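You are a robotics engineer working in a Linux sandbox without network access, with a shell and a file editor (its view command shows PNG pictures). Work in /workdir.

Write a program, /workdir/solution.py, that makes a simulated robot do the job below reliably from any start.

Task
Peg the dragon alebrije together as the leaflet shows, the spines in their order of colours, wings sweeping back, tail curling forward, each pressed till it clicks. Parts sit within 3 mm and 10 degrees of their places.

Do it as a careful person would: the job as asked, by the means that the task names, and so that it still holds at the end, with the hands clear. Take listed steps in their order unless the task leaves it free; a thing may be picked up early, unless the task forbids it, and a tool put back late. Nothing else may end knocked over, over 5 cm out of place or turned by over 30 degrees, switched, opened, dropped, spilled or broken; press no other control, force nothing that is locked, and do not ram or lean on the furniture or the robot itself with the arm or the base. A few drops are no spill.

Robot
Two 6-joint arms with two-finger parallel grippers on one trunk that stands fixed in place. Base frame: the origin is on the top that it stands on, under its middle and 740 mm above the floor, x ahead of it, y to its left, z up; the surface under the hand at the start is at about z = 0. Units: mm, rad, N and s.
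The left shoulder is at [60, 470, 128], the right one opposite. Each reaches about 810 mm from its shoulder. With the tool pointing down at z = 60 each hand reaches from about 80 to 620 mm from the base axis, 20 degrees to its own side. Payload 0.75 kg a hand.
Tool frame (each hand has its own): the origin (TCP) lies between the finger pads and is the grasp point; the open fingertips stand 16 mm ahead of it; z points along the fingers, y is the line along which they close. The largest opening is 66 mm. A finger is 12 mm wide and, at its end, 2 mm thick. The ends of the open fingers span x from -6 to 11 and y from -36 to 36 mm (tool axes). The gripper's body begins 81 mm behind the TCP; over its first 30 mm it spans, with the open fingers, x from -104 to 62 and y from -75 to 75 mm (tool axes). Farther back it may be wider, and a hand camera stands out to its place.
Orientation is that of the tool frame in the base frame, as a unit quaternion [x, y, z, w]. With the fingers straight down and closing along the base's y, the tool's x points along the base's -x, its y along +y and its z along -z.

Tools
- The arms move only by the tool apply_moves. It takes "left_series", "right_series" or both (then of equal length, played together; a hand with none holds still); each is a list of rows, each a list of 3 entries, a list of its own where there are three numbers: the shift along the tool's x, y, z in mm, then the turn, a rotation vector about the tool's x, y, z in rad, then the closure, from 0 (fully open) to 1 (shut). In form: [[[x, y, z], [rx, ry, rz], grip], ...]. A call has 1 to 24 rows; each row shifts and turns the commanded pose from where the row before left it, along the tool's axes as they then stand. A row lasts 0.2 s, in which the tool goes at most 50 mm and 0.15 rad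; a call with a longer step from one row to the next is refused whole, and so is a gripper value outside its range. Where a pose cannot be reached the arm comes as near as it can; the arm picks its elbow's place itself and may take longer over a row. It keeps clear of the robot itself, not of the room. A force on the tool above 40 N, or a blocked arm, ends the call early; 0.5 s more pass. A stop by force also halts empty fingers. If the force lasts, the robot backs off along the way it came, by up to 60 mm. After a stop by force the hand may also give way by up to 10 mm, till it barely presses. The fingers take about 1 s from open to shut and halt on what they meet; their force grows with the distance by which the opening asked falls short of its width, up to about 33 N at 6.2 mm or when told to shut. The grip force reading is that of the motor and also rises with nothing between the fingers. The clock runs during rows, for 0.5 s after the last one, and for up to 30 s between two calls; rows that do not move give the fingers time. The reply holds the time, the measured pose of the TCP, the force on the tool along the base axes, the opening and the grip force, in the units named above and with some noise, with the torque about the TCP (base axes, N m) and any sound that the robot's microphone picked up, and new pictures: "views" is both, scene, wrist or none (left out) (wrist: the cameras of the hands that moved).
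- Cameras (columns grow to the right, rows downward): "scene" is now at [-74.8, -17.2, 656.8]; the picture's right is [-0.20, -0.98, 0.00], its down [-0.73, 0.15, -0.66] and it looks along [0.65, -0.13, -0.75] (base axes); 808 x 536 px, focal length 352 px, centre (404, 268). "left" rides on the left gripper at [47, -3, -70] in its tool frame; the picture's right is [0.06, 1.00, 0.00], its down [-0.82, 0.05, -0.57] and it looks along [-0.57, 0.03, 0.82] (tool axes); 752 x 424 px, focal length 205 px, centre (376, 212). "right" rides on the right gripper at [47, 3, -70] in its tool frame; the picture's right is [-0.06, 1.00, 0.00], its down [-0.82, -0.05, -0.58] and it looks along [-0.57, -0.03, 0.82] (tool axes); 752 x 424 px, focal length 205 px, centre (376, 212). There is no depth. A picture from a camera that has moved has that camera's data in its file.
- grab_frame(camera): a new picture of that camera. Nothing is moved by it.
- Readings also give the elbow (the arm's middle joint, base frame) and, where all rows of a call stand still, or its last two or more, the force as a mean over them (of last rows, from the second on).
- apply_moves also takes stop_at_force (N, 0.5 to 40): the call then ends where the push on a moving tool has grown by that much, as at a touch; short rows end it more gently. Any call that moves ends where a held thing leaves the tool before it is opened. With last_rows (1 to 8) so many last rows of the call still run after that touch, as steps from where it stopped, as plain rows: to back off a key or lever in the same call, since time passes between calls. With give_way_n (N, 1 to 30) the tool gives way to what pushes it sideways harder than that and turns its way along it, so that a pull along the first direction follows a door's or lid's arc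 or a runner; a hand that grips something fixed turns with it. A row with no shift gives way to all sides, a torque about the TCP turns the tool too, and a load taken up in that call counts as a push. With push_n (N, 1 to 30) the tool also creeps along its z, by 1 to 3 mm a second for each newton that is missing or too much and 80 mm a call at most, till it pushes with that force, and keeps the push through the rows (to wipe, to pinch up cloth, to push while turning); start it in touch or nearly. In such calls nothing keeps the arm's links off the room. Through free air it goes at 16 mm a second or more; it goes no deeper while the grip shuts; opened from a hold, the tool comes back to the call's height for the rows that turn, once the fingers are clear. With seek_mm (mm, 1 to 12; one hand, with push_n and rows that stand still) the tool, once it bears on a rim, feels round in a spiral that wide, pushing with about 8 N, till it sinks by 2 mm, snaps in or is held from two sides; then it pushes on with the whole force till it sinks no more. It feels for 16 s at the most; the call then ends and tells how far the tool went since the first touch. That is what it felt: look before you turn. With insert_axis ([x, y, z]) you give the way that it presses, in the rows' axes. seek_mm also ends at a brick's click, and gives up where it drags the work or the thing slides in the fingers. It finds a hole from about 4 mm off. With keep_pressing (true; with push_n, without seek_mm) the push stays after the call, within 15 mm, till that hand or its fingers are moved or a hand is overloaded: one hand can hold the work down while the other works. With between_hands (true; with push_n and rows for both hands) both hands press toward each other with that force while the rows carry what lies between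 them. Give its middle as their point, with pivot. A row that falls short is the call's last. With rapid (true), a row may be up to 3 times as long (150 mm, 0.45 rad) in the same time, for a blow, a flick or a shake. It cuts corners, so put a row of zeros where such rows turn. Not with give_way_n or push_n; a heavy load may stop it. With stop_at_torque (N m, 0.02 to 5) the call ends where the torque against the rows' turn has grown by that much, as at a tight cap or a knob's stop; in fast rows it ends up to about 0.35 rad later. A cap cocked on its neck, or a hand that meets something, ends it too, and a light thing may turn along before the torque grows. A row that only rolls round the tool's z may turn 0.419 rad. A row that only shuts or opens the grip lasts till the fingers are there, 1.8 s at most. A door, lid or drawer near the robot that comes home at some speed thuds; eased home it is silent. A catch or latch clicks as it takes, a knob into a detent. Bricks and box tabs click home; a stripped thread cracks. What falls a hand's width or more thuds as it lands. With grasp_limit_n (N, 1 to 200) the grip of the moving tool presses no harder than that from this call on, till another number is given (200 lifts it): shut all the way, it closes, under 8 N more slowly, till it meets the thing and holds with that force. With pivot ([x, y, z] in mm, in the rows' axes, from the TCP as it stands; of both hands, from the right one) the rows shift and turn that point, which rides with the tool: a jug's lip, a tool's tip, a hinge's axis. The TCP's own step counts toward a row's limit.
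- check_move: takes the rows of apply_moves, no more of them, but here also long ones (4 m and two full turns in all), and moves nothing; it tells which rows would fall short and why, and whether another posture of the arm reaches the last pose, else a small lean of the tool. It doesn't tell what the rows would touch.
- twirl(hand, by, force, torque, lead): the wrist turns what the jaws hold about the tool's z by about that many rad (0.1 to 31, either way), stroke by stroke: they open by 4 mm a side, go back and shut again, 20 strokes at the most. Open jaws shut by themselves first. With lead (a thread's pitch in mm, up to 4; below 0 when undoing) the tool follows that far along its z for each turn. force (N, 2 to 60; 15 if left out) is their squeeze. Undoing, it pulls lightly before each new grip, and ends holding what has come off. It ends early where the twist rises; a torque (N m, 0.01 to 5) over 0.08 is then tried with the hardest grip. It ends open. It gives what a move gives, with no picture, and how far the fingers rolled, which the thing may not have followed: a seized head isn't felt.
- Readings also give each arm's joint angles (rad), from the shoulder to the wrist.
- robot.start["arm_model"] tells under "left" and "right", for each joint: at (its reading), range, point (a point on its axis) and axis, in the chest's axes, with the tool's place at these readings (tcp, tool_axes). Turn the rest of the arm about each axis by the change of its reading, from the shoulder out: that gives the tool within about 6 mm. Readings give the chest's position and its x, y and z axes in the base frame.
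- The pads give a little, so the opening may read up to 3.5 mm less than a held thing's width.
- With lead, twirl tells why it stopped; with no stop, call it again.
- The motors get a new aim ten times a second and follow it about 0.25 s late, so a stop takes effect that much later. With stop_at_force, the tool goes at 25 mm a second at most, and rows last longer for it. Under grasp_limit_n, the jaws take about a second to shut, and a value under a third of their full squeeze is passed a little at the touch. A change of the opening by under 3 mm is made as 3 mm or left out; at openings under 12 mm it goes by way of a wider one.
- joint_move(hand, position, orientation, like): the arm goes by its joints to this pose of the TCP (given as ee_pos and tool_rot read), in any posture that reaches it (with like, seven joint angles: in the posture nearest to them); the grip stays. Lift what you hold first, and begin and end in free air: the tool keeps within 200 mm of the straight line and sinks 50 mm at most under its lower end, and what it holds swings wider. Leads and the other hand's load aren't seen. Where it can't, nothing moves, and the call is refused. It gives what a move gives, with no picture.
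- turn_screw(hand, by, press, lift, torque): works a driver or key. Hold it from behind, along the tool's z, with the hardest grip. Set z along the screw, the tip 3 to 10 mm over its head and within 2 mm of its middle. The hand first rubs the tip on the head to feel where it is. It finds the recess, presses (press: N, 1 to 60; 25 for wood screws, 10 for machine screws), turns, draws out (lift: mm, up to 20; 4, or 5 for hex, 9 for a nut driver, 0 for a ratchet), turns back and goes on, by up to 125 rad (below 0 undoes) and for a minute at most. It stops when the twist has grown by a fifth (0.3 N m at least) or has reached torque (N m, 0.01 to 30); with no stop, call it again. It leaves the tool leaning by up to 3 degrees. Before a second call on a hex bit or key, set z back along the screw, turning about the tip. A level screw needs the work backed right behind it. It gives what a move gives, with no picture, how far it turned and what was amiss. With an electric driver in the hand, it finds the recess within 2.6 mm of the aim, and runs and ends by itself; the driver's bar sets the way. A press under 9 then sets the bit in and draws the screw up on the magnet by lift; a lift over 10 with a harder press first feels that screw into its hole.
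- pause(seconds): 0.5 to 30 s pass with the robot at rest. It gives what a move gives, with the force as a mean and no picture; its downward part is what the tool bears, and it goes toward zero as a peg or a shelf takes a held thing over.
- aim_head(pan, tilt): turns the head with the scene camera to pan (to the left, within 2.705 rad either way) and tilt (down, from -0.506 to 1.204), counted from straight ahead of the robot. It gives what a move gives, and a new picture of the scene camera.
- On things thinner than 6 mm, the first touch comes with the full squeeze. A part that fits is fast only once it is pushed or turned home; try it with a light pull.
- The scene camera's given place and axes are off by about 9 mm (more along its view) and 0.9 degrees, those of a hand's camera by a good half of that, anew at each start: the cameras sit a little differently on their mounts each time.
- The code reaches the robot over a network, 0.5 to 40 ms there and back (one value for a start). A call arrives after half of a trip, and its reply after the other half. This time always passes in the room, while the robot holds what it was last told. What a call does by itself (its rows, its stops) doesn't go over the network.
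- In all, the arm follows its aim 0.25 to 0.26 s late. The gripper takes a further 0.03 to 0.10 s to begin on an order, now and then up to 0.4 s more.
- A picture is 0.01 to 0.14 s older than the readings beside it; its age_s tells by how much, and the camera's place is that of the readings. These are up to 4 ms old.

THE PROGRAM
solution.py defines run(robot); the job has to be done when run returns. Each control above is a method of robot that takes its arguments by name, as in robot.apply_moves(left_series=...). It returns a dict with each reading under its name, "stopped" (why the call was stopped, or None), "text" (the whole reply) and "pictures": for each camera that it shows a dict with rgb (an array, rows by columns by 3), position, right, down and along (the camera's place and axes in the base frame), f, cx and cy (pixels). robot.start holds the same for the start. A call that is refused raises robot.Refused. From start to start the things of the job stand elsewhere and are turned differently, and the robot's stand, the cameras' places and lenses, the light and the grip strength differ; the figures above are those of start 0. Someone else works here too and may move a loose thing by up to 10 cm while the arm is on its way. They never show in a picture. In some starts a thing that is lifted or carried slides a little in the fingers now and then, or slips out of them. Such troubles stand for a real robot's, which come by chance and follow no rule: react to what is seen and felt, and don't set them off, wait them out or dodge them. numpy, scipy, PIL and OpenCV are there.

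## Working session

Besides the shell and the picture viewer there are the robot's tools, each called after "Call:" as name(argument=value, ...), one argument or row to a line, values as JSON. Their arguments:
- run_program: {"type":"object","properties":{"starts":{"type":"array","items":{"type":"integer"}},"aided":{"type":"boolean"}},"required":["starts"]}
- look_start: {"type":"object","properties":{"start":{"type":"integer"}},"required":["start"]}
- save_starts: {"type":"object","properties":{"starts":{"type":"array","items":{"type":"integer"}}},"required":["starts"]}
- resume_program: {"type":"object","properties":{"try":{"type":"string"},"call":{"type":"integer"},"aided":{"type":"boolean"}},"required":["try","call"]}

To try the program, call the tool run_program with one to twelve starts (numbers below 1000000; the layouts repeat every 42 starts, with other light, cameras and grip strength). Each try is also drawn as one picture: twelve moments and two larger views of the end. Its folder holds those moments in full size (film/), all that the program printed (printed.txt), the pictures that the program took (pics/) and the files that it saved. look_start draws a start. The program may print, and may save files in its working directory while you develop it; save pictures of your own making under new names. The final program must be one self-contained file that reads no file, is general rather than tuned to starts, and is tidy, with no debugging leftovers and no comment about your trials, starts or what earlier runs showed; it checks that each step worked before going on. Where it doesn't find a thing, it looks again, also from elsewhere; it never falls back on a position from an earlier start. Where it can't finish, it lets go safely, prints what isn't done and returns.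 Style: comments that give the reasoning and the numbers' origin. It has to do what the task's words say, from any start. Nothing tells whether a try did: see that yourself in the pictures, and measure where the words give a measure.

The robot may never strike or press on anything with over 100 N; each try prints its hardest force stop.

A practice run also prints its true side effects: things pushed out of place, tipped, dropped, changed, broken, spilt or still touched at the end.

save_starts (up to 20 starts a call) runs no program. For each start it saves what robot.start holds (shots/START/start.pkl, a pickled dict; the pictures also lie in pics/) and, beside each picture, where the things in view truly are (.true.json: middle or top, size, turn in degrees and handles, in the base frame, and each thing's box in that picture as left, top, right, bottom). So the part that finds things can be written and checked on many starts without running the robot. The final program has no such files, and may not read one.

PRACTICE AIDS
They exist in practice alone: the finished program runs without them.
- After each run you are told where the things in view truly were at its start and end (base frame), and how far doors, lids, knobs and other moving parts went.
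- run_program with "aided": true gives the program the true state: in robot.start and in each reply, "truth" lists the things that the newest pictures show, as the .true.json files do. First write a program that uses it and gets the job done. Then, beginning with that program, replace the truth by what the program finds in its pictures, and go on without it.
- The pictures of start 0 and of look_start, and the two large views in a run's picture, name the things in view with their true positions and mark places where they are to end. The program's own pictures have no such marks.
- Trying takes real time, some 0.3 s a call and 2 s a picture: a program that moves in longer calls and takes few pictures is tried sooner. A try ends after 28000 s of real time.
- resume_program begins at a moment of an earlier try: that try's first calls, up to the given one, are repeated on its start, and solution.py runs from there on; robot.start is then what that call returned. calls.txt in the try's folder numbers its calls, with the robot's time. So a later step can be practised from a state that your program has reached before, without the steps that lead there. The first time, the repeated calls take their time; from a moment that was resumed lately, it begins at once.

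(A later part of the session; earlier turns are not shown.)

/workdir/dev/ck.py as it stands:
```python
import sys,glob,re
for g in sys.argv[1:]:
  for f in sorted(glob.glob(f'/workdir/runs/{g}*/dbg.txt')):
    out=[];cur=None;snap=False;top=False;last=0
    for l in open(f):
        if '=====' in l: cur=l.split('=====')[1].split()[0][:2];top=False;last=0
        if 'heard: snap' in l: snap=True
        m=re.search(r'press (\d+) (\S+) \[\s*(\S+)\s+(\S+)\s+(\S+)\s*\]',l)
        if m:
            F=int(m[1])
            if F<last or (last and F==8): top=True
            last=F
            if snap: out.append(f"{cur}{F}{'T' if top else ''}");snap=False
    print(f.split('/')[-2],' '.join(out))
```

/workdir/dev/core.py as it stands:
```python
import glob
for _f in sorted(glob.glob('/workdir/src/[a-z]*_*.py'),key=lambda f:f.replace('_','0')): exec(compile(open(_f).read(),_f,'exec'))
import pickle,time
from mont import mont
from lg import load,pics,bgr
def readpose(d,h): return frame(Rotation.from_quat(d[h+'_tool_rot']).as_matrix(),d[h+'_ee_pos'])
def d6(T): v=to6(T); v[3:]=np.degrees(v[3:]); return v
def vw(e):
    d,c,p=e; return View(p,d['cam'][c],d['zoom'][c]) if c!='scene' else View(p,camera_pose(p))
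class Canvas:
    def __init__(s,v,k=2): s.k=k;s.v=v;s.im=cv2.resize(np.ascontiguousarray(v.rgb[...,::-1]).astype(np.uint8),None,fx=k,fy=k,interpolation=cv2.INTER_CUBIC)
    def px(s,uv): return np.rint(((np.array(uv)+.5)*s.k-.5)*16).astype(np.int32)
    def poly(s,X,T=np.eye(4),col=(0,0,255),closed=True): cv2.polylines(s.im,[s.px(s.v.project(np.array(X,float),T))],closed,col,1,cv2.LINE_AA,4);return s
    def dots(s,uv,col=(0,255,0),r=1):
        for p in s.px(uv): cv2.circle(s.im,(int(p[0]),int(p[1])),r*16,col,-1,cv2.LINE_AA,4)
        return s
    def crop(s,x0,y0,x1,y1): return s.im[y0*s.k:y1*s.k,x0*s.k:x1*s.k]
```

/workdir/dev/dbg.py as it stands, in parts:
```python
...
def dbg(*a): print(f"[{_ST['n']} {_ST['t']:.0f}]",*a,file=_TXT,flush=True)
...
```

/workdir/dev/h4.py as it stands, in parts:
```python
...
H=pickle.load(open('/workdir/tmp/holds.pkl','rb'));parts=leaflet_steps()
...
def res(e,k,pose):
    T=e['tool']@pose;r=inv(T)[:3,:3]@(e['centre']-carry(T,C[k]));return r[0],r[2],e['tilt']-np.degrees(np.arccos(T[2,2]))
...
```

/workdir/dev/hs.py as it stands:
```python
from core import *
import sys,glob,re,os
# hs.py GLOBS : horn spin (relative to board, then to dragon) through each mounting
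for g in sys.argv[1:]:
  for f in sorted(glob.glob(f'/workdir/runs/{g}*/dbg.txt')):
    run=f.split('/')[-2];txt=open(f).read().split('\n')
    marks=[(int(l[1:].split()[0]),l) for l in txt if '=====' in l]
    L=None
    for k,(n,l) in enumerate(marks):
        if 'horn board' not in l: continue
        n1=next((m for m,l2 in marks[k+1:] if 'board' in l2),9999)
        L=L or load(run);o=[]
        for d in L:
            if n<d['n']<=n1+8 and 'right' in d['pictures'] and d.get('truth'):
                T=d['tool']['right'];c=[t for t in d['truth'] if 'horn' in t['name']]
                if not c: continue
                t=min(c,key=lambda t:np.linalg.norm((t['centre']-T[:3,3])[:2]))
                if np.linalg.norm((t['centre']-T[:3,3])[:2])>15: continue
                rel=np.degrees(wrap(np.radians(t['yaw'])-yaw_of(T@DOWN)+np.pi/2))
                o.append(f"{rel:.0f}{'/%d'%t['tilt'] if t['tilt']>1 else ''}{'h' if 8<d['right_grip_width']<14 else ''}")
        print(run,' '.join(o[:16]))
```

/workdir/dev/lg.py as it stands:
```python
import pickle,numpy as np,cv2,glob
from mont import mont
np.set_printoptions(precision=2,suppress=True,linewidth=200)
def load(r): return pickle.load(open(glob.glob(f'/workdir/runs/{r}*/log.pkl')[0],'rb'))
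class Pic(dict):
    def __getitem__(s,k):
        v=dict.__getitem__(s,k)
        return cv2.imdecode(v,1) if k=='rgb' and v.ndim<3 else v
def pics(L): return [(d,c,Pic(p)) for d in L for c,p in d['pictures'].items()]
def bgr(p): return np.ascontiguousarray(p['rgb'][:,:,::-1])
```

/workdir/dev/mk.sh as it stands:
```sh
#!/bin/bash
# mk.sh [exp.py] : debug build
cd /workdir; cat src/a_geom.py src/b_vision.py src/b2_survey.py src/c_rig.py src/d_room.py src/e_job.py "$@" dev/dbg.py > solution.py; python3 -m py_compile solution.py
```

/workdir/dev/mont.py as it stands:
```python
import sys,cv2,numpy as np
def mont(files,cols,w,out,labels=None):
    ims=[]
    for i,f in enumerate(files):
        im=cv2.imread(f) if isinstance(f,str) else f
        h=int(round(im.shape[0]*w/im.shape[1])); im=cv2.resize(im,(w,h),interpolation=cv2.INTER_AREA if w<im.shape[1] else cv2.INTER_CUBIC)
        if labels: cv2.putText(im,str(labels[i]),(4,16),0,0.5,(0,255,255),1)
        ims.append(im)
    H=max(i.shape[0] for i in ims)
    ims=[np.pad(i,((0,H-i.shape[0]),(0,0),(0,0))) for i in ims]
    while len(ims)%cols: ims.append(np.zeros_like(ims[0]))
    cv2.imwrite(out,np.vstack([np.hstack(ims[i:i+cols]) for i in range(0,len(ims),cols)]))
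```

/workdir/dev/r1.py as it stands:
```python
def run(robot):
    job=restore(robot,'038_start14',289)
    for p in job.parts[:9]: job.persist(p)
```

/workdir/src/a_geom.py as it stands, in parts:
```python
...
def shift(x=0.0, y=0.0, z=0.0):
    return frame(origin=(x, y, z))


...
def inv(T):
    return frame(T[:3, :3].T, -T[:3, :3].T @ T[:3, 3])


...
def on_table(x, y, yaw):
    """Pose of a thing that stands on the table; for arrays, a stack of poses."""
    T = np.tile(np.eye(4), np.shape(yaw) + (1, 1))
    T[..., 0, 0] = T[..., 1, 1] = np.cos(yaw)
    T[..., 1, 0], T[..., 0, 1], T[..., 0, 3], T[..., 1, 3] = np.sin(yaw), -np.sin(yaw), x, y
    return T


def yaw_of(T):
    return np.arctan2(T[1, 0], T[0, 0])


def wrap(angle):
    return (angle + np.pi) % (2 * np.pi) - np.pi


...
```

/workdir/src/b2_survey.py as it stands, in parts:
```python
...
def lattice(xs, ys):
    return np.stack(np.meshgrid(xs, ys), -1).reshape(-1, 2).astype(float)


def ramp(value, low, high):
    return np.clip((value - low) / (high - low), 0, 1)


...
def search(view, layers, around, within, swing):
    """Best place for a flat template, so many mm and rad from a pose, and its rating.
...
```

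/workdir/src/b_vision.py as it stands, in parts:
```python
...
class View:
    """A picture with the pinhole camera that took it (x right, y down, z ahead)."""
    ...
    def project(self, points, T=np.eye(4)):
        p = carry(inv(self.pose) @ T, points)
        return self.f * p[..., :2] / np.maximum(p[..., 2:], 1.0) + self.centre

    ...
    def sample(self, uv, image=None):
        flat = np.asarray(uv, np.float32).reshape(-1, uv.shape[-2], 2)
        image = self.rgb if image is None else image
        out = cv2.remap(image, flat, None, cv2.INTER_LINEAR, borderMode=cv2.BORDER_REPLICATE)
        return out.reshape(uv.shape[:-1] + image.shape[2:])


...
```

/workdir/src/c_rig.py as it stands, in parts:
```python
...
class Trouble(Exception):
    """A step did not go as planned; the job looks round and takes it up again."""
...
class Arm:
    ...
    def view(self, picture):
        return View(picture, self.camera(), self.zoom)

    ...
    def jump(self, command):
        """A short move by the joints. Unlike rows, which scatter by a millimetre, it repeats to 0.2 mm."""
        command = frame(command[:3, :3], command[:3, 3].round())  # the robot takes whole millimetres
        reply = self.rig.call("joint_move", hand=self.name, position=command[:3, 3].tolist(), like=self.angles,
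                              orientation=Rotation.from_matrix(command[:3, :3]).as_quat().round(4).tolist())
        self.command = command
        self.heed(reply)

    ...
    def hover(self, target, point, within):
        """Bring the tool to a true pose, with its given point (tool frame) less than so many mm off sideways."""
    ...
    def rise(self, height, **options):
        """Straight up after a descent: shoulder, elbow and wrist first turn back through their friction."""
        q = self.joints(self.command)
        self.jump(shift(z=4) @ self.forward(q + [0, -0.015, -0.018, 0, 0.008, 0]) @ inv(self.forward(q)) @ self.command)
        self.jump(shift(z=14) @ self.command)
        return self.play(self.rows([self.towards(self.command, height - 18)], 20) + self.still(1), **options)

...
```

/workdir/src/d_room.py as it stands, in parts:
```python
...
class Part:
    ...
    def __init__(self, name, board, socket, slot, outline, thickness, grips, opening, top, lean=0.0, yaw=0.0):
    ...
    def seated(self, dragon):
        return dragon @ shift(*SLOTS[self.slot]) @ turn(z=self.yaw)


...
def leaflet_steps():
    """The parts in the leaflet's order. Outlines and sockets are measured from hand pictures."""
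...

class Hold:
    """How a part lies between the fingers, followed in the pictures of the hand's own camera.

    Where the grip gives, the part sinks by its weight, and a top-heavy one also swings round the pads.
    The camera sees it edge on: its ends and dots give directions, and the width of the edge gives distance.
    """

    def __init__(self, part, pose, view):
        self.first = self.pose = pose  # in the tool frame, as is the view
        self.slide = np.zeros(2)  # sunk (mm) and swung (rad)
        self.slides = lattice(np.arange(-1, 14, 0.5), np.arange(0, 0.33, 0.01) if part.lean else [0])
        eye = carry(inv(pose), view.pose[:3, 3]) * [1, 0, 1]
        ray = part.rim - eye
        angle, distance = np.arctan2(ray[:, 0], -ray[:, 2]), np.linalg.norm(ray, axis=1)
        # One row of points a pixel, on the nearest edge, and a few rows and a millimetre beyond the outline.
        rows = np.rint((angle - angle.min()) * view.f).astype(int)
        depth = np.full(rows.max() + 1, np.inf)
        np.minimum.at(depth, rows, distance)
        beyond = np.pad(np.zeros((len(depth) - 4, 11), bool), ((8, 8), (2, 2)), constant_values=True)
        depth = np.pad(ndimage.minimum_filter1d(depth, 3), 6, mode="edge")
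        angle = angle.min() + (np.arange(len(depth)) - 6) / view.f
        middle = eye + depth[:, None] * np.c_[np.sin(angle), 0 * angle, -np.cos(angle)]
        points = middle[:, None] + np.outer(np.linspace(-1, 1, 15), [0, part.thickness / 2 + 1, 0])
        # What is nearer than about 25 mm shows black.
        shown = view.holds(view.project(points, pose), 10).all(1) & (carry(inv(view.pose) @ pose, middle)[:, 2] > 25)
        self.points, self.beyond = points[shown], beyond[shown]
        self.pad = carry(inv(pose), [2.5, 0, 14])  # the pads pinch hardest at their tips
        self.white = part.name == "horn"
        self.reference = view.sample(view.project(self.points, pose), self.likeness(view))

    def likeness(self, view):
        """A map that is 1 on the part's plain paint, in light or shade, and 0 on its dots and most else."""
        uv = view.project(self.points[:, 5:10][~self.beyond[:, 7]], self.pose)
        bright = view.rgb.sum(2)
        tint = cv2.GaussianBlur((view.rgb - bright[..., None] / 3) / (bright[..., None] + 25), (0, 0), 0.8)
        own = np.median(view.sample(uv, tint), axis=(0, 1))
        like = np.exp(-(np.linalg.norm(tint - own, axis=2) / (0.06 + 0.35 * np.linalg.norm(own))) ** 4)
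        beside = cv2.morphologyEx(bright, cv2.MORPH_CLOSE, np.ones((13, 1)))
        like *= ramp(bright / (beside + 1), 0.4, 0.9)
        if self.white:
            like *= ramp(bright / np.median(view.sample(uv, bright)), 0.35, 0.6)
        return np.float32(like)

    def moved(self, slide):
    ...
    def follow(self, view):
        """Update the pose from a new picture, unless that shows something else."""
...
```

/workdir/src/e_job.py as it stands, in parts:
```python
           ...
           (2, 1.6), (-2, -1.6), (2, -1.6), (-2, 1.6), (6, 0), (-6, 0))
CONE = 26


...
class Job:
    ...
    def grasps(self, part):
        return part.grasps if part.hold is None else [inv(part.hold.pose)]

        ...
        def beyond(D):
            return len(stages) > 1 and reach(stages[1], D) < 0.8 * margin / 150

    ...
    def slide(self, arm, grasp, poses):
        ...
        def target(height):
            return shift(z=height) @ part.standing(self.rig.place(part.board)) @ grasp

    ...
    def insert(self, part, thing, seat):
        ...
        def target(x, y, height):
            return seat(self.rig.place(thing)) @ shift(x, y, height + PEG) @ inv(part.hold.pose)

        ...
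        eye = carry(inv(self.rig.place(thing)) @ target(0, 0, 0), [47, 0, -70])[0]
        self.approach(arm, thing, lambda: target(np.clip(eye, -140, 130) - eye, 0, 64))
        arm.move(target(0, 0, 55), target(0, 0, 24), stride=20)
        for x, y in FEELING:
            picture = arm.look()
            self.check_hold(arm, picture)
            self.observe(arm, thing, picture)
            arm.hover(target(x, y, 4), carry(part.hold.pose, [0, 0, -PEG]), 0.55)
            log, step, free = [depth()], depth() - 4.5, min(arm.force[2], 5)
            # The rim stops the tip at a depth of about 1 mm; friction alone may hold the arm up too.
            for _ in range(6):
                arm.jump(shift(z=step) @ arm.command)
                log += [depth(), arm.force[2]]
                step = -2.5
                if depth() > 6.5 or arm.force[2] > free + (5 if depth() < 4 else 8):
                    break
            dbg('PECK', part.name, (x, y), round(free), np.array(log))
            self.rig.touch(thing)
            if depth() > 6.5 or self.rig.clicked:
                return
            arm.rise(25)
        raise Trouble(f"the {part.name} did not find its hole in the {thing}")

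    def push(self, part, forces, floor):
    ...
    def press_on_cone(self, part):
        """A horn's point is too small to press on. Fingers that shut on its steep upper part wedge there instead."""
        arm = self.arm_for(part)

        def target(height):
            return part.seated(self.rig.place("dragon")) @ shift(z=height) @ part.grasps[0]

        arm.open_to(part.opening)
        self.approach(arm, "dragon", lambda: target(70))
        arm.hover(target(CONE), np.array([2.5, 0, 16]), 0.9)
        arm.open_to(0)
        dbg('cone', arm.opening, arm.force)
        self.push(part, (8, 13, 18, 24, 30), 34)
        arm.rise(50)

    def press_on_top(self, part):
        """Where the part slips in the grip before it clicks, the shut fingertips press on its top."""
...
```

View /workdir/tmp/m.png

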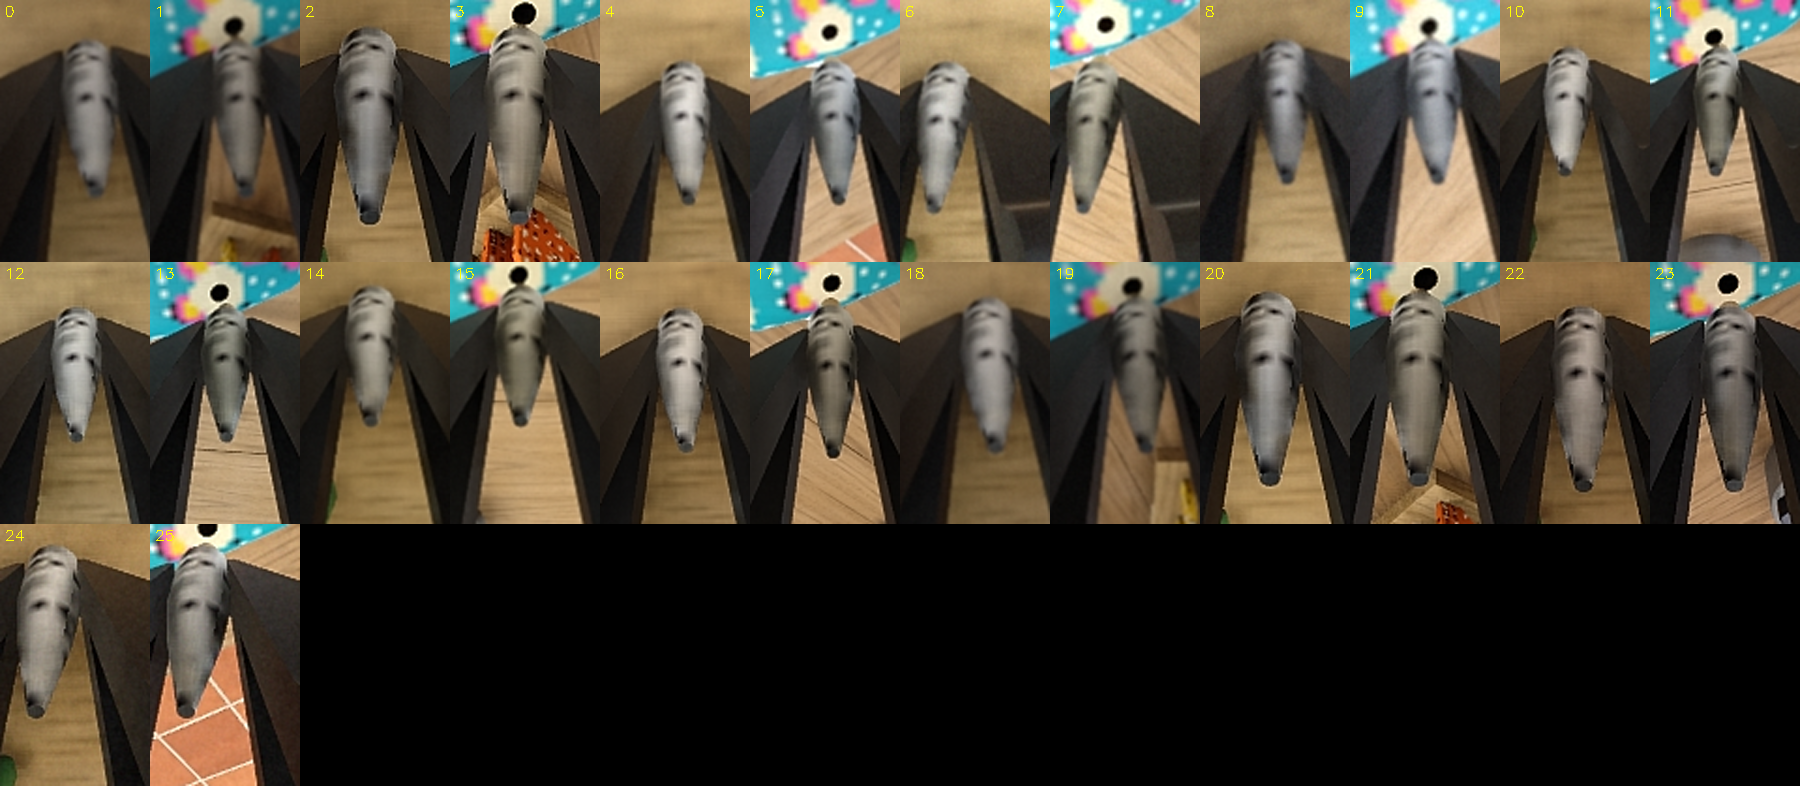

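```bash
cd /workdir; python3 - <<'E'
p='src/d_room.py'; s=open(p).read()
s=s.replace('''    def __init__(self, part, pose, view):
        self.first = self.pose = pose  # in the tool frame, as is the view
        self.slide = np.zeros(2)  # sunk (mm) and swung (rad)
        self.slides = lattice(np.arange(-1, 14, 0.5), np.arange(0, 0.33, 0.01) if part.lean else [0])
''','''    def __init__(self, part, pose, view, knocked=False):
        self.first = self.pose = pose  # in the tool frame, as is the view
        self.slide = np.zeros(2)  # sunk (mm) and swung (rad)
        self.slides = lattice(np.arange(-1, 14, 0.5), np.arange(0, 0.33, 0.01) if part.lean else [0])
        if knocked:
            self.slides = lattice(np.arange(-4, 8, 0.5), np.arange(-0.35, 0.35, 0.01))
''')
open(p,'w').write(s)
E
cd dev; cat > h7.py <<'E'
from core import *
import core,sys
# h7.py : tracking across pecks
def go(run,k,ids):
    P=pics(load(run));part=leaflet_steps()[k];c=P[ids[0]][1];o=[]
    V=[View(P[i][2],inv(P[i][0]['tool'][c])@P[i][0]['cam'][c],P[i][0]['zoom'][c]) for i in ids]
    D=on_table(*P[ids[0]][0]['state'][26:29]);T0=P[ids[0]][0]['tool'][c]
    g=min(part.grasps,key=lambda g:abs(wrap(yaw_of(part.seated(D)@g)-yaw_of(T0))))
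    h=Hold(part,inv(g),V[0],True);nm=part.name.split()[-1]
    for i,v in zip(ids,V):
        q=h.follow(v);T=P[i][0]['tool'][c]
        t=min((t for t in P[i][0]['truth'] if nm in t['name'] and 'board' not in t['name']),key=lambda t:np.linalg.norm(t['centre']-T[:3,3]))
        o.append(f"{h.slide[0]:.1f},{np.degrees(h.slide[1]):.0f} q{q:.1f} [{np.degrees(np.arccos((T@h.pose)[2,2])):.0f}|{t['tilt']}]")
    print(run,nm,'  '.join(o))
import re
for g in sys.argv[1:]:
  for f in sorted(glob.glob(f'/workdir/runs/{g}*/dbg.txt')):
    ids=[];k=-1;names=[];last=None;held=None
    L=open(f).read().split('\n')
    for l in L+['[0 0] ===== end x']:
        if '=====' in l:
            if len(ids)>1: go(f.split('/')[-2],k,ids[:8])
            ids=[];nm=' '.join(l.split()[3:-1]);ks=[j for j,p in enumerate(leaflet_steps()) if p.name==nm];k=ks[0] if ks else 0
        if ' PIC ' in l: last=int(l.split()[3])
        if ' PECK ' in l: ids.append(last)
E
python3 h7.py 040 037 038 | cut -c1-260
```

```text
040_start14 horn 0.0,0 q1.0 [1|1]  0.0,0 q0.9 [1|0]  -2.0,-4 q0.8 [3|2]  -2.0,-3 q0.8 [2|6]  -4.0,-2 q0.7 [2|10]  0.0,0 q0.8 [0|13]  -4.0,-2 q0.6 [1|13]
037_start16 horn 0.0,0 q1.0 [14|17]  0.0,0 q0.8 [9|12]  0.0,0 q0.7 [4|10]  5.0,2 q0.6 [5|7]  -4.0,-12 q0.7 [1|1]  -4.0,-12 q0.6 [0|4]  -4.0,-12 q0.5 [5|13]  -4.0,-12 q0.5 [13|21]
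037_start16 horn 0.0,0 q1.0 [7|14]  0.0,0 q0.5 [4|25]  0.0,0 q0.4 [7|32]  0.0,0 q0.4 [10|35]  0.0,0 q0.5 [10|36]  7.0,5 q0.6 [6|43]  7.0,5 q0.5 [1|39]  7.0,5 q0.4 [5|36]
037_start16 horn 0.0,0 q1.0 [6|72]  -3.5,0 q0.8 [5|145]  -4.0,0 q0.7 [17|165]  -4.0,-3 q0.7 [13|158]  -4.0,-3 q0.8 [12|157]  -4.0,-3 q0.8 [11|156]  -4.0,-3 q0.8 [11|156]  -4.0,-3 q0.8 [11|156]
037_start27 tail 0.0,0 q1.0 [7|7]  1.5,-1 q1.0 [3|4]  3.0,-1 q0.9 [5|7]  2.0,0 q0.9 [4|5]  2.5,0 q1.0 [7|8]  2.5,0 q1.0 [7|9]  3.0,0 q0.9 [7|9]  2.0,1 q1.0 [6|7]
037_start27 tail 0.0,0 q1.0 [6|8]  0.5,0 q0.9 [7|9]  1.0,0 q0.9 [6|9]  1.0,0 q0.9 [6|8]  1.5,0 q0.9 [7|9]  -0.5,1 q1.0 [6|8]  0.0,1 q0.9 [7|9]  0.0,1 q1.0 [6|8]
037_start27 tail 0.0,0 q1.0 [7|9]  1.5,-1 q0.9 [5|9]  3.0,-1 q0.9 [5|9]  3.0,-1 q0.9 [5|9]  3.0,0 q0.9 [6|9]  3.0,0 q0.9 [6|9]  3.0,0 q0.9 [5|9]  3.0,0 q0.9 [6|10]
037_start27 tail 0.0,0 q1.0 [7|11]  0.0,0 q0.9 [7|11]  1.0,-1 q0.9 [7|11]  1.0,-1 q1.0 [5|9]  0.0,0 q1.0 [4|8]  1.5,-1 q0.9 [5|9]  1.5,-1 q0.9 [6|10]  0.5,0 q0.9 [7|11]
037_start27 tail 0.0,0 q1.0 [6|9]  1.5,-1 q0.9 [5|9]  0.5,0 q0.9 [7|10]  0.5,0 q0.9 [5|9]  0.5,0 q1.0 [5|9]  1.0,0 q0.9 [4|8]  1.5,0 q0.9 [3|7]  3.0,0 q0.9 [3|8]
037_start27 tail 0.0,0 q1.0 [4|8]  1.5,-1 q0.9 [2|7]  2.0,-1 q0.8 [2|8]  2.5,-1 q0.8 [2|8]  2.0,0 q0.8 [3|9]  2.0,0 q0.8 [4|9]  3.0,0 q0.8 [3|9]  3.0,0 q0.8 [3|9]
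037_start30 wing 0.0,0 q1.0 [1|1]  0.0,1 q0.9 [3|2]  0.0,1 q0.9 [4|3]
037_start37 spine 0.0,0 q1.0 [1|2]  0.0,-1 q1.0 [2|2]
037_start8 spine 0.0,0 q1.0 [3|2]  0.0,0 q1.0 [2|2]
038_start11 wing 0.0,0 q1.0 [2|2]  0.0,0 q1.0 [0|1]  0.0,0 q0.9 [2|3]  0.0,0 q0.9 [1|2]
038_start11 wing 0.0,0 q1.0 [2|2]  0.0,0 q0.9 [2|3]  0.0,0 q0.9 [3|4]  0.0,0 q0.9 [2|3]
038_start12 spine 0.0,0 q1.0 [2|2]  3.5,0 q0.9 [1|1]  3.5,0 q0.9 [0|0]  3.5,0 q0.9 [0|1]
038_start12 wing 0.0,0 q1.0 [2|3]  0.0,0 q0.9 [1|1]
038_start16 wing 0.0,0 q1.0 [2|3]  0.0,0 q1.0 [1|1]
038_start27 tail 0.0,0 q1.0 [1|4]  1.5,-1 q0.8 [2|2]  1.5,-1 q0.8 [2|1]
038_start27 tail 0.0,0 q1.0 [1|2]  1.5,-1 q0.9 [2|2]  0.5,0 q0.9 [1|2]
038_start9 spine 0.0,0 q1.0 [2|2]  0.5,1 q0.9 [1|1]
038_start9 tail 0.0,0 q1.0 [7|3]  0.0,1 q1.0 [9|6]
```

```bash
cd /workdir/dev; cat > h8.py <<'E'
from core import *
import core
def lk(self,view):
    uv = view.project(self.points[:, 5:10][~self.beyond[:, 7]], self.pose)
    bright = view.rgb.sum(2)
    tint = cv2.GaussianBlur((view.rgb - bright[..., None] / 3) / (bright[..., None] + 25), (0, 0), 0.8)
    own = np.median(view.sample(uv, tint), axis=(0, 1))
    like = np.exp(-(np.linalg.norm(tint - own, axis=2) / W) ** 4)
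    if MODE>=1: like*=ramp(bright / np.median(view.sample(uv, bright)), 2.0, 1.5)
    if MODE>=2: like*=ramp(bright / np.median(view.sample(uv, bright)), 0.3, 0.55)
    return np.float32(like)
Hold.likeness=lk
ims=[]
for run,ids in (('040_start14',[6,7,8,9,10,11,12]),):
  P=pics(load(run));part=leaflet_steps()[7];c='right'
  V=[View(P[i][2],inv(P[i][0]['tool'][c])@P[i][0]['cam'][c],P[i][0]['zoom'][c]) for i in [3]+ids]
  for W,MODE in ((0.035,0),(0.035,1),(0.035,2),(0.05,1)):
    h0=Hold(part,inv(part.grasps[0]),V[0]);q0=h0.follow(V[1])
    h=Hold(part,inv(part.grasps[0]),V[1],True);o=[]
    for v in V[1:]:
        q=h.follow(v);o.append(f"{h.slide[0]:.1f},{np.degrees(h.slide[1]):.0f} q{q:.1f}")
    print(W,MODE,h0.slide,round(q0,2),'|','  '.join(o))
    for v in (V[0],V[1],V[-1]): ims.append(cv2.cvtColor((h.likeness(v)[140:280,336:416]*255).astype(np.uint8),cv2.COLOR_GRAY2BGR))
for v,T in ((V[0],h0.first),(V[1],h.first),(V[-1],h.pose)): ims.append(Canvas(v,3).dots(v.project(h.points[::3,[0,-1]].reshape(-1,3),T),r=1).crop(336,140,416,280))
mont(ims,9,180,'/workdir/tmp/m.png',list(range(len(ims))))
E
python3 h8.py
```

```text
0.035 0 [0. 0.] 0.78 | 0.0,0 q1.0  0.0,-1 q1.0  -0.5,-1 q0.8  -1.5,-2 q0.8  -1.0,-1 q0.8  0.0,-1 q0.8  -4.0,-11 q0.7
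0.035 1 [0.5 0. ] 0.81 | 0.0,0 q1.0  -0.5,-1 q1.0  -0.5,-1 q0.9  -2.0,-3 q0.9  -0.5,-1 q0.8  0.0,-1 q0.8  -4.0,-11 q0.7
0.035 2 [0. 0.] 0.82 | 0.0,0 q1.0  -0.5,-1 q1.0  -0.5,-1 q0.9  -2.0,-4 q0.9  -4.0,-11 q0.8  -0.5,-4 q0.7  -4.0,-13 q0.7
0.05 1 [0. 0.] 0.83 | 0.0,0 q1.0  -0.5,-1 q1.0  -3.5,-5 q0.9  -2.0,-3 q0.9  -4.0,-6 q0.8  0.0,-1 q0.8  -4.0,-11 q0.7
```

View /workdir/tmp/m.png

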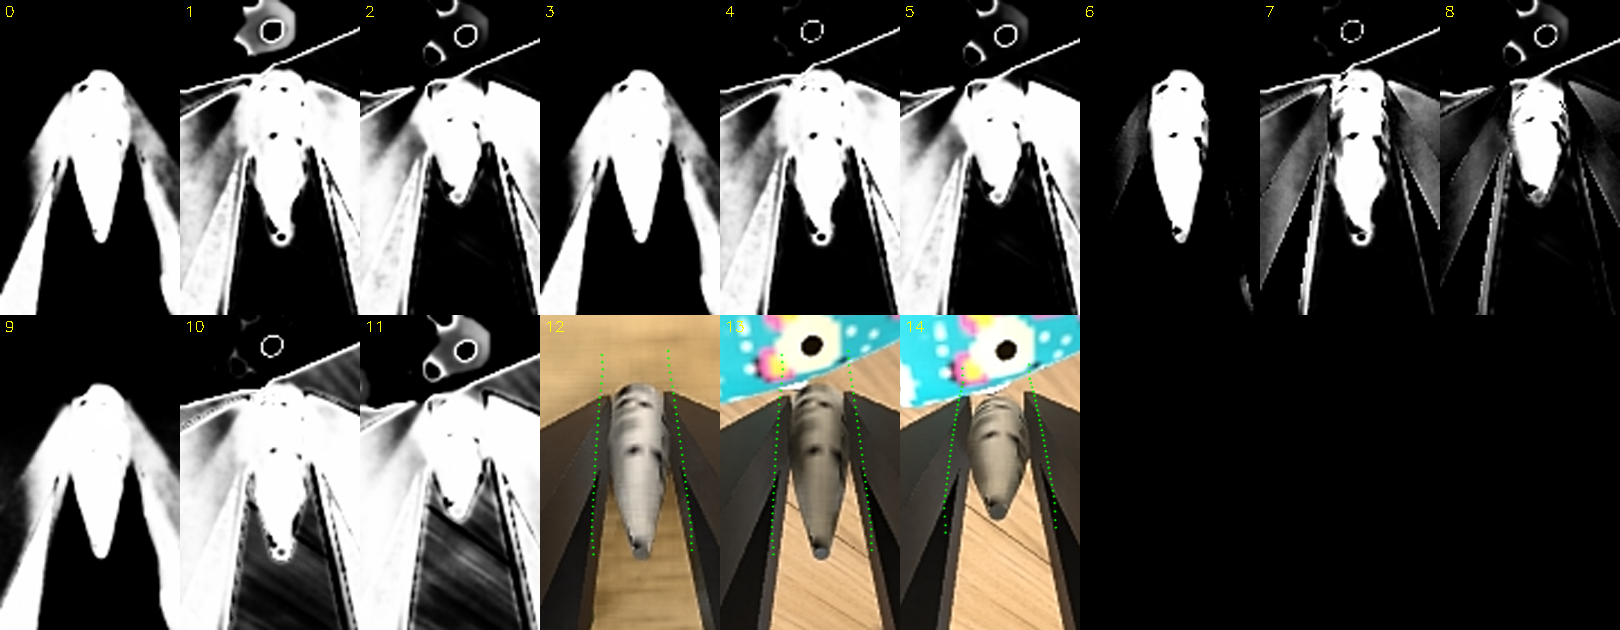

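```bash
cd /workdir/dev; sed -i 's/h=Hold(part,inv(part.grasps\[0\]),V\[1\],True);o=\[\]/h=Hold(part,inv(part.grasps[0]),V[1],True);o=[];h.slides=lattice([0],np.arange(-0.5,0.5,0.01))/' h8.py; python3 h8.py; python3 - <<'E'
from core import *
P=pics(load('040_start14'))
for i in range(6,13):
    d=P[i][0];T=d['tool']['right'];print(d6(inv(P[6][0]['tool']['right'])@T).round(1),end=' ')
    im=bgr(P[i][2]).sum(2)[:,377:384].min(1);print(230+np.flatnonzero(im[230:280]<330).max() if (im[230:280]<330).any() else None, 215+np.flatnonzero(im[215:280]<330).max())
E
```

```text
0.035 0 [0. 0.] 0.78 | 0.0,0 q1.0  0.0,-1 q1.0  0.0,-1 q0.8  0.0,-1 q0.8  0.0,-1 q0.8  0.0,-1 q0.8  0.0,-1 q0.7
0.035 1 [0.5 0. ] 0.81 | 0.0,0 q1.0  0.0,-1 q1.0  0.0,-1 q0.9  0.0,-1 q0.9  0.0,-1 q0.8  0.0,-1 q0.8  0.0,-1 q0.7
0.035 2 [0. 0.] 0.82 | 0.0,0 q1.0  0.0,-1 q1.0  0.0,-1 q0.9  0.0,-1 q0.8  0.0,-1 q0.7  0.0,-2 q0.7  0.0,-6 q0.7
0.05 1 [0. 0.] 0.83 | 0.0,0 q1.0  0.0,0 q1.0  0.0,-1 q0.9  0.0,0 q0.9  0.0,0 q0.7  0.0,-1 q0.8  0.0,-1 q0.7
[0. 0. 0. 0. 0. 0.] 248 248
[ 0.4 -1.7 -5.5  0.5  1.3 -0. ] 247 247
[ 0.9 -1.8 -2.5  0.6  1.7  0.1] 245 245
[ 0.2 -2.  -2.   0.5  1.1  0.2] 241 241
[ 3.5 -1.7 -3.2  0.3  0.7  0.4] 235 235
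[ 1.3 -0.2 -5.5  0.2  0.6  0. ] 235 235
[ 0.7 -3.5 -1.7  0.5  1.5 -0.2] 236 236
```

```bash
cd /workdir; python3 - <<'E'
p='src/d_room.py'; s=open(p).read()
s=s.replace('''((8, 8), (2, 2)), constant_values=True)
        depth = np.pad(ndimage.minimum_filter1d(depth, 3), 6, mode="edge")
        angle = angle.min() + (np.arange(len(depth)) - 6) / view.f
''','''((PAD + 2, PAD + 2), (2, 2)), constant_values=True)
        depth = np.pad(ndimage.minimum_filter1d(depth, 3), PAD, mode="edge")
        angle = angle.min() + (np.arange(len(depth)) - PAD) / view.f
''')
s=s.replace('''[0, part.thickness / 2 + 1, 0])''','''[0, HW if part.name == "horn" else part.thickness / 2 + 1, 0])''')
s=s.replace('class Hold:','PAD, HW = 12, 1.5\n\n\nclass Hold:')
open(p,'w').write(s)
E
cd dev; python3 - <<'E'
s=open('h8.py').read()
s=s.replace("for W,MODE in ((0.035,0),(0.035,1),(0.035,2),(0.05,1)):","for W,MODE,core.HW,one in [(W,M,H,o) for o in (1,0) for W,M in ((0.035,0),(0.045,1),(0.045,2)) for H in (1.5,3)]:")
s=s.replace(";h.slides=lattice([0],np.arange(-0.5,0.5,0.01))","\n    if one: h.slides=lattice([0],np.arange(-0.5,0.5,0.01))").replace("print(W,MODE,","print(W,MODE,core.HW,one,")
open('h8.py','w').write(s)
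E
python3 h8.py
```

```text
0.035 0 1.5 1 [1.5 0. ] 0.79 | 0.0,0 q1.0  0.0,-1 q0.9  0.0,-2 q0.8  0.0,-5 q0.8  0.0,-9 q0.7  0.0,-11 q0.7  0.0,-11 q0.7
0.035 0 3 1 [0.5 0. ] 0.84 | 0.0,0 q1.0  0.0,-1 q0.9  0.0,-2 q0.8  0.0,-3 q0.8  0.0,-6 q0.8  0.0,-6 q0.8  0.0,-9 q0.7
0.045 1 1.5 1 [3. 0.] 0.81 | 0.0,0 q1.0  0.0,-1 q0.9  0.0,-2 q0.9  0.0,-5 q0.8  0.0,-10 q0.6  0.0,-11 q0.8  0.0,-11 q0.7
0.045 1 3 1 [1. 0.] 0.87 | 0.0,0 q1.0  0.0,-1 q0.9  0.0,-2 q0.9  0.0,-4 q0.8  0.0,-6 q0.7  0.0,-10 q0.7  0.0,-11 q0.7
0.045 2 1.5 1 [0. 0.] 0.88 | 0.0,0 q1.0  0.0,-1 q0.9  0.0,-2 q0.9  0.0,-5 q0.8  0.0,-5 q0.5  0.0,-11 q0.7  0.0,-11 q0.7
0.045 2 3 1 [0. 0.] 0.88 | 0.0,0 q1.0  0.0,-1 q0.9  0.0,-2 q0.9  0.0,-3 q0.8  0.0,-6 q0.7  0.0,-7 q0.7  0.0,-11 q0.7
0.035 0 1.5 0 [1.5 0. ] 0.79 | 0.0,0 q1.0  0.0,-1 q0.9  -3.0,-7 q0.9  -1.5,-7 q0.8  -4.0,-14 q0.8  -4.0,-15 q0.7  -4.0,-17 q0.8
0.035 0 3 0 [0.5 0. ] 0.84 | 0.0,0 q1.0  0.0,-1 q0.9  -3.0,-6 q0.9  -2.5,-7 q0.8  -4.0,-11 q0.8  0.0,-7 q0.7  -4.0,-16 q0.8
0.045 1 1.5 0 [3. 0.] 0.81 | 0.0,0 q1.0  -1.0,-2 q0.9  -3.0,-7 q0.9  -3.5,-9 q0.9  -4.0,-15 q0.8  -4.0,-15 q0.7  -4.0,-16 q0.9
0.045 1 3 0 [1. 0.] 0.87 | 0.0,0 q1.0  -1.0,-2 q0.9  -3.5,-7 q0.9  -3.5,-9 q0.9  -4.0,-11 q0.8  -0.5,-11 q0.7  -4.0,-16 q0.8
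0.045 2 1.5 0 [0. 0.] 0.88 | 0.0,0 q1.0  -1.0,-2 q0.9  -3.0,-6 q0.9  -3.5,-9 q0.9  -4.0,-17 q0.7  -4.0,-15 q0.6  -4.0,-20 q0.7
0.045 2 3 0 [0. 0.] 0.88 | 0.0,0 q1.0  -0.5,-1 q0.9  -2.5,-5 q0.9  -3.5,-8 q0.9  -4.0,-11 q0.8  -4.0,-12 q0.7  -4.0,-16 q0.8
```

```bash
cd /workdir; python3 - <<'E'
p='src/d_room.py'; s=open(p).read()
s=s.replace('''view, knocked=False):''','''view):''')
s=s.replace('''        if knocked:
            self.slides = lattice(np.arange(-4, 8, 0.5), np.arange(-0.35, 0.35, 0.01))
''','')
s=s.replace('''        like = np.exp(-(np.linalg.norm(tint - own, axis=2) / (0.06 + 0.35 * np.linalg.norm(own))) ** 4)
        beside = cv2.morphologyEx(bright, cv2.MORPH_CLOSE, np.ones((13, 1)))
        like *= ramp(bright / (beside + 1), 0.4, 0.9)
        if self.white:
            like *= ramp(bright / np.median(view.sample(uv, bright)), 0.35, 0.6)
        return np.float32(like)
''','''        off = np.linalg.norm(tint - own, axis=2)
        if self.round:  # a white horn takes on the table's tint, so its brightness has to help
            level = bright / np.median(view.sample(uv, bright))
            return np.float32(np.exp(-(off / WW) ** 4) * ramp(level, 2, 1.5) * ramp(level, 0.3, 0.55))
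        beside = cv2.morphologyEx(bright, cv2.MORPH_CLOSE, np.ones((13, 1)))
        return np.float32(np.exp(-(off / (0.06 + 0.35 * np.linalg.norm(own))) ** 4) * ramp(bright / (beside + 1), 0.4, 0.9))

    def knock(self):
        """Each pad holds a round part at one point only, so a knock on its peg swings it either way."""
        if self.round:
            self.slides = lattice(self.slide[:1], np.arange(-0.4, 0.4, 0.01))
''')
s=s.replace('''        self.white = part.name == "horn"
''','')
s=s.replace('''        self.slide = np.zeros(2)  # sunk''','''        self.round = part.name == "horn"
        self.slide = np.zeros(2)  # sunk''')
s=s.replace('HW if part.name == "horn"','HW if self.round').replace('PAD, HW = 12, 1.5','PAD, HW, WW = 12, 1.5, 0.045')
open(p,'w').write(s)
E
cd dev; cat > h9.py <<'E'
from h4 import *
import core
keys=[k for k in sorted(H) if k[1] in (7,8) and k[0]>'035']
for core.PAD,core.HW,core.WW in ((12,1.5,0.045),(12,2.2,0.045),(12,2.2,0.035),(9,2.2,0.035)):
    o=[]
    for key in keys:
        e=H[key];V=[View(Pic(p),T,z) for p,T,z in e['views']];h=Hold(parts[7],e['first'],V[0]);q=[h.follow(v) for v in V[1:]]
        s=h.slide[0];h.knock();q2=h.follow(V[-1]);o.append((s,q[-1],np.degrees(h.slide[1]),res(e,key[1],e['first'])[1]))
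    o=np.array(o);print(core.PAD,core.HW,core.WW,'sink',o[:,0],'\nq',np.sort(o[:,1])[:6],'swing',o[:,2].round().astype(int))
print(o[:,3].round(1))
P=pics(load('040_start14'));c='right'
V=[View(P[i][2],inv(P[i][0]['tool'][c])@P[i][0]['cam'][c],P[i][0]['zoom'][c]) for i in [3,4,5,6,7,8,9,10,11,12]]
for core.PAD,core.HW,core.WW in ((12,1.5,0.045),(12,2.2,0.045),(12,2.2,0.035),(9,2.2,0.035)):
    h=Hold(parts[7],inv(parts[7].grasps[0]),V[0]);o=[]
    for k,v in enumerate(V[1:]):
        if k==3: h.knock()
        q=h.follow(v);o.append(f"{h.slide[0]:.1f},{np.degrees(h.slide[1]):.0f} q{q:.1f}")
    print('  '.join(o))
E
python3 h9.py
```

```text
12 1.5 0.045 sink [ 0.   0.   0.   0.   0.   0.  -0.5 -0.5 -0.5  0.   0.   0.   0.   0.   0.   0.   0.   0.   0.   0.   0.   0.5  0.   0.5  0.   0.5  0.   0.  -0.5  0.   0.  -1.   0.   0.   0.5  0.   0.   0. ] 
q [0.61 0.7  0.73 0.73 0.75 0.75] swing [0 0 0 0 0 0 0 0 0 2 0 0 0 0 0 0 1 0 0 0 0 1 0 1 0 1 0 0 1 0 0 0 0 0 1 0 0 0]
12 2.2 0.045 sink [ 0.   0.   0.   0.   0.   0.  -0.5  0.   0.   0.   0.   0.   0.5  0.   0.   0.   0.   0.   0.   0.   0.   0.5  0.   1.   0.   0.   0.   0.  -0.5  0.   0.5 -1.   0.   0.   0.5  0.   0.   0. ] 
q [0.6  0.7  0.7  0.72 0.72 0.74] swing [0 0 0 0 1 0 1 1 1 3 0 0 1 0 0 0 1 0 0 0 0 1 0 1 0 0 0 0 1 0 1 1 0 0 1 0 0 0]
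12 2.2 0.035 sink [ 0.5  0.   0.   0.   0.   0.5 -0.5  0.   0.   0.   0.   0.   0.5  0.   0.   0.   0.   0.   0.   0.   0.   0.5  0.   1.   0.   0.5  0.   0.5 -0.5  0.   0.5 -1.   0.   0.   0.5  0.5  0.   0. ] 
q [0.67 0.73 0.75 0.76 0.77 0.8 ] swing [1 0 0 0 1 0 1 0 1 3 1 0 1 0 0 0 0 0 0 0 0 1 0 1 0 0 0 0 1 0 1 1 1 0 1 1 0 0]
9 2.2 0.035 sink [ 0.5  0.   0.   0.  -0.5  0.  -0.5  0.   0.   0.   0.   0.   0.5  0.   0.   0.   0.   0.   0.   0.   0.   0.5  0.   1.   0.   0.5  0.   0.5 -0.5  0.   0.5 -1.   0.   0.   0.5  0.5  0.   0. ] 
q [0.67 0.69 0.74 0.74 0.76 0.8 ] swing [ 1  0  0  0  0 -1  1  0  1  3  1  0  1  0  0  0  0  0  0  0  0  1  0  1  0  0  0  0  1  0  1  1  1  0  1  1  0  0]
[-1.6 -1.9 -0.8 -0.8 -0.8 -0.4 -0.6 -0.6 -1.4 -2.1 -1.1 -0.2 -0.2 -0.3 -0.5 -1.1 -0.8 -1.5 -1.3 -0.8 -1.  -0.7 -0.2 -0.6 -0.8 -1.8 -0.9 -1.2 -2.  -2.  -0.5 -0.7 -0.6 -0.7  0.1  0.1 -1.1 -0.8]
0.0,0 q1.0  0.0,0 q0.9  0.0,0 q0.9  0.0,-1 q0.9  0.0,-2 q0.9  0.0,-3 q0.9  0.0,-9 q0.8  0.0,-10 q0.7  0.0,-11 q0.8
0.0,0 q1.0  0.0,0 q0.9  0.0,0 q0.9  0.0,-1 q0.9  0.0,-2 q0.9  0.0,-3 q0.9  0.0,-6 q0.8  0.0,-9 q0.7  0.0,-9 q0.8
0.0,0 q1.0  0.0,0 q0.9  0.0,0 q0.9  0.0,-1 q0.9  0.0,-2 q0.9  0.0,-3 q0.9  0.0,-6 q0.8  0.0,-9 q0.7  0.0,-10 q0.9
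0.0,0 q1.0  0.0,0 q0.9  0.0,0 q0.9  0.0,-1 q0.9  0.0,-2 q0.9  0.0,-3 q0.9  0.0,-8 q0.8  0.0,-9 q0.7  0.0,-10 q0.8
```

```bash
cd /workdir/dev; cat > pk.py <<'E'
import re,glob,sys,numpy as np
ok=[];bad=[];ok2=[]
for g in sys.argv[1:]:
  for f in sorted(glob.glob(f'/workdir/runs/{g}*/dbg.txt')):
    for l in open(f):
        m=re.search(r'PECK (\w+).*\) (-?\d+) \[([^\]]*)\]$',l.strip())
        if not m: continue
        v=np.array(m[3].split(),float);free=float(m[2]);d=v[1::2];F=v[2::2]-free
        if d[-1]>6.5:
            ok+=list(F[d<4]);ok2+=list(F[d>=4][:-1])
        else: bad.append((m[1],d.round(1).tolist(),F.round(1).tolist()))
print(len(ok),np.percentile(ok,[5,50,90,98,100]),len(ok2),np.percentile(ok2,[5,50,90,98,100]))
for b in bad: print(b)
E
python3 pk.py 038; cat > h10.py <<'E'
from h4 import *
import core,h4
from multiprocessing import Pool
keys=[k for k in sorted(H) if k[1] not in (7,8) and k[0]>'037']
for core.PAD in (6,12):
    R=Pool(2).map(one,keys)
    for nm,ks in (('spine',range(7)),('ear',(9,10)),('tail',(11,)),('wing',(12,13))):
        print(nm,*[np.array([r[i] for r in R if r[0][1] in ks]).std(0).round(1) for i in(1,2)],end=' | ')
    print()
E
python3 h10.py
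```

```text
103 [-0.79   0.5    1.68   2.488  3.2  ] 135 [-0.66   0.4    1.7    2.532  3.1  ]
('wing', [1.8, 1.8], [0.0, 8.1])
('wing', [2.7, 3.2], [1.0, 8.3])
('wing', [3.3], [7.3])
('wing', [2.3], [6.0])
('wing', [2.7], [6.5])
('wing', [1.9], [7.4])
('yellow', [-1.8], [7.0])
('yellow', [1.0], [9.3])
('yellow', [0.6], [10.3])
('wing', [1.8, 1.8], [3.0, 5.4])
('wing', [2.9, 2.9, 2.9], [2.0, 4.9, 5.6])
('tail', [1.1, 1.0], [4.7, 7.5])
('tail', [1.1], [5.6])
('tail', [1.7], [7.8])
('tail', [2.3], [9.9])
('tail', [2.4, 2.4], [5.0, 6.7])
('orange', [-0.2, -0.1], [4.4, 6.7])
('tail', [2.9, 4.3, 4.3, 4.5, 4.8, 5.0], [0.9, 2.3, 5.8, 6.8, 7.1, 9.1])
spine [0.6 1.1 0.4] [0.6 0.7 0.4] | ear [0.6 1.4 0.4] [0.6 0.6 0.4] | tail [1.2 1.8 1.8] [1.4 1.7 1.1] | wing [0.9 1.5 1.4] [0.8 1.2 0.7] | 
spine [0.6 1.1 0.4] [0.6 0.7 0.4] | ear [0.6 1.4 0.4] [0.6 0.6 0.4] | tail [1.2 1.8 1.8] [1.4 1.7 1. ] | wing [0.9 1.5 1.4] [0.8 1.2 0.7] | 
```

```bash
cd /workdir; python3 - <<'E'
p='src/d_room.py'; s=open(p).read()
s=s.replace('PAD, HW, WW = 12, 1.5, 0.045\n\n\n','').replace('(PAD + 2, PAD + 2)','(14, 14)').replace('3), PAD, mode','3), 12, mode').replace('- PAD)','- 12)').replace('HW if self.round','1.5 if self.round').replace('off / WW','off / 0.045')
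s=s.replace("and a few rows and a millimetre beyond the outline.","and 12 rows and a millimetre beyond the outline.\n        # Of a horn only the middle strip is taken: its flanks look alike however it swings.")
open(p,'w').write(s)
p='src/e_job.py'; s=open(p).read()
s=s.replace('depth() - 4.5, min','depth() - 3.5, min').replace('''            for _ in range(6):
                arm.jump(shift(z=step)''','''            for _ in range(7):
                arm.jump(shift(z=step)''').replace('step = -2.5','step = -2').replace('free + (5 if depth() < 4 else 8)','free + (4 if depth() < 4 else 8)')
s=s.replace('''                return
            arm.rise(25)
''','''                return
            part.hold.knock()
            arm.rise(25)
''')
s=s.replace('CONE = 26\n','').replace('arm.hover(target(CONE), ','arm.hover(target(26), ')
s=s.replace('''        dbg('cone', arm.opening, arm.force)
''','''        dbg('cone', arm.opening, arm.force)
        if arm.opening < 2:
            part.state = "lost"
            raise Trouble("the horn is no longer in its hole")
''')
open(p,'w').write(s)
E
bash dev/mk.sh; grep -h changed runs/03[6-8]*/dbg.txt | awk '$NF>0.02' | head
```

```text
[25 85] changed dragon 0.849
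```

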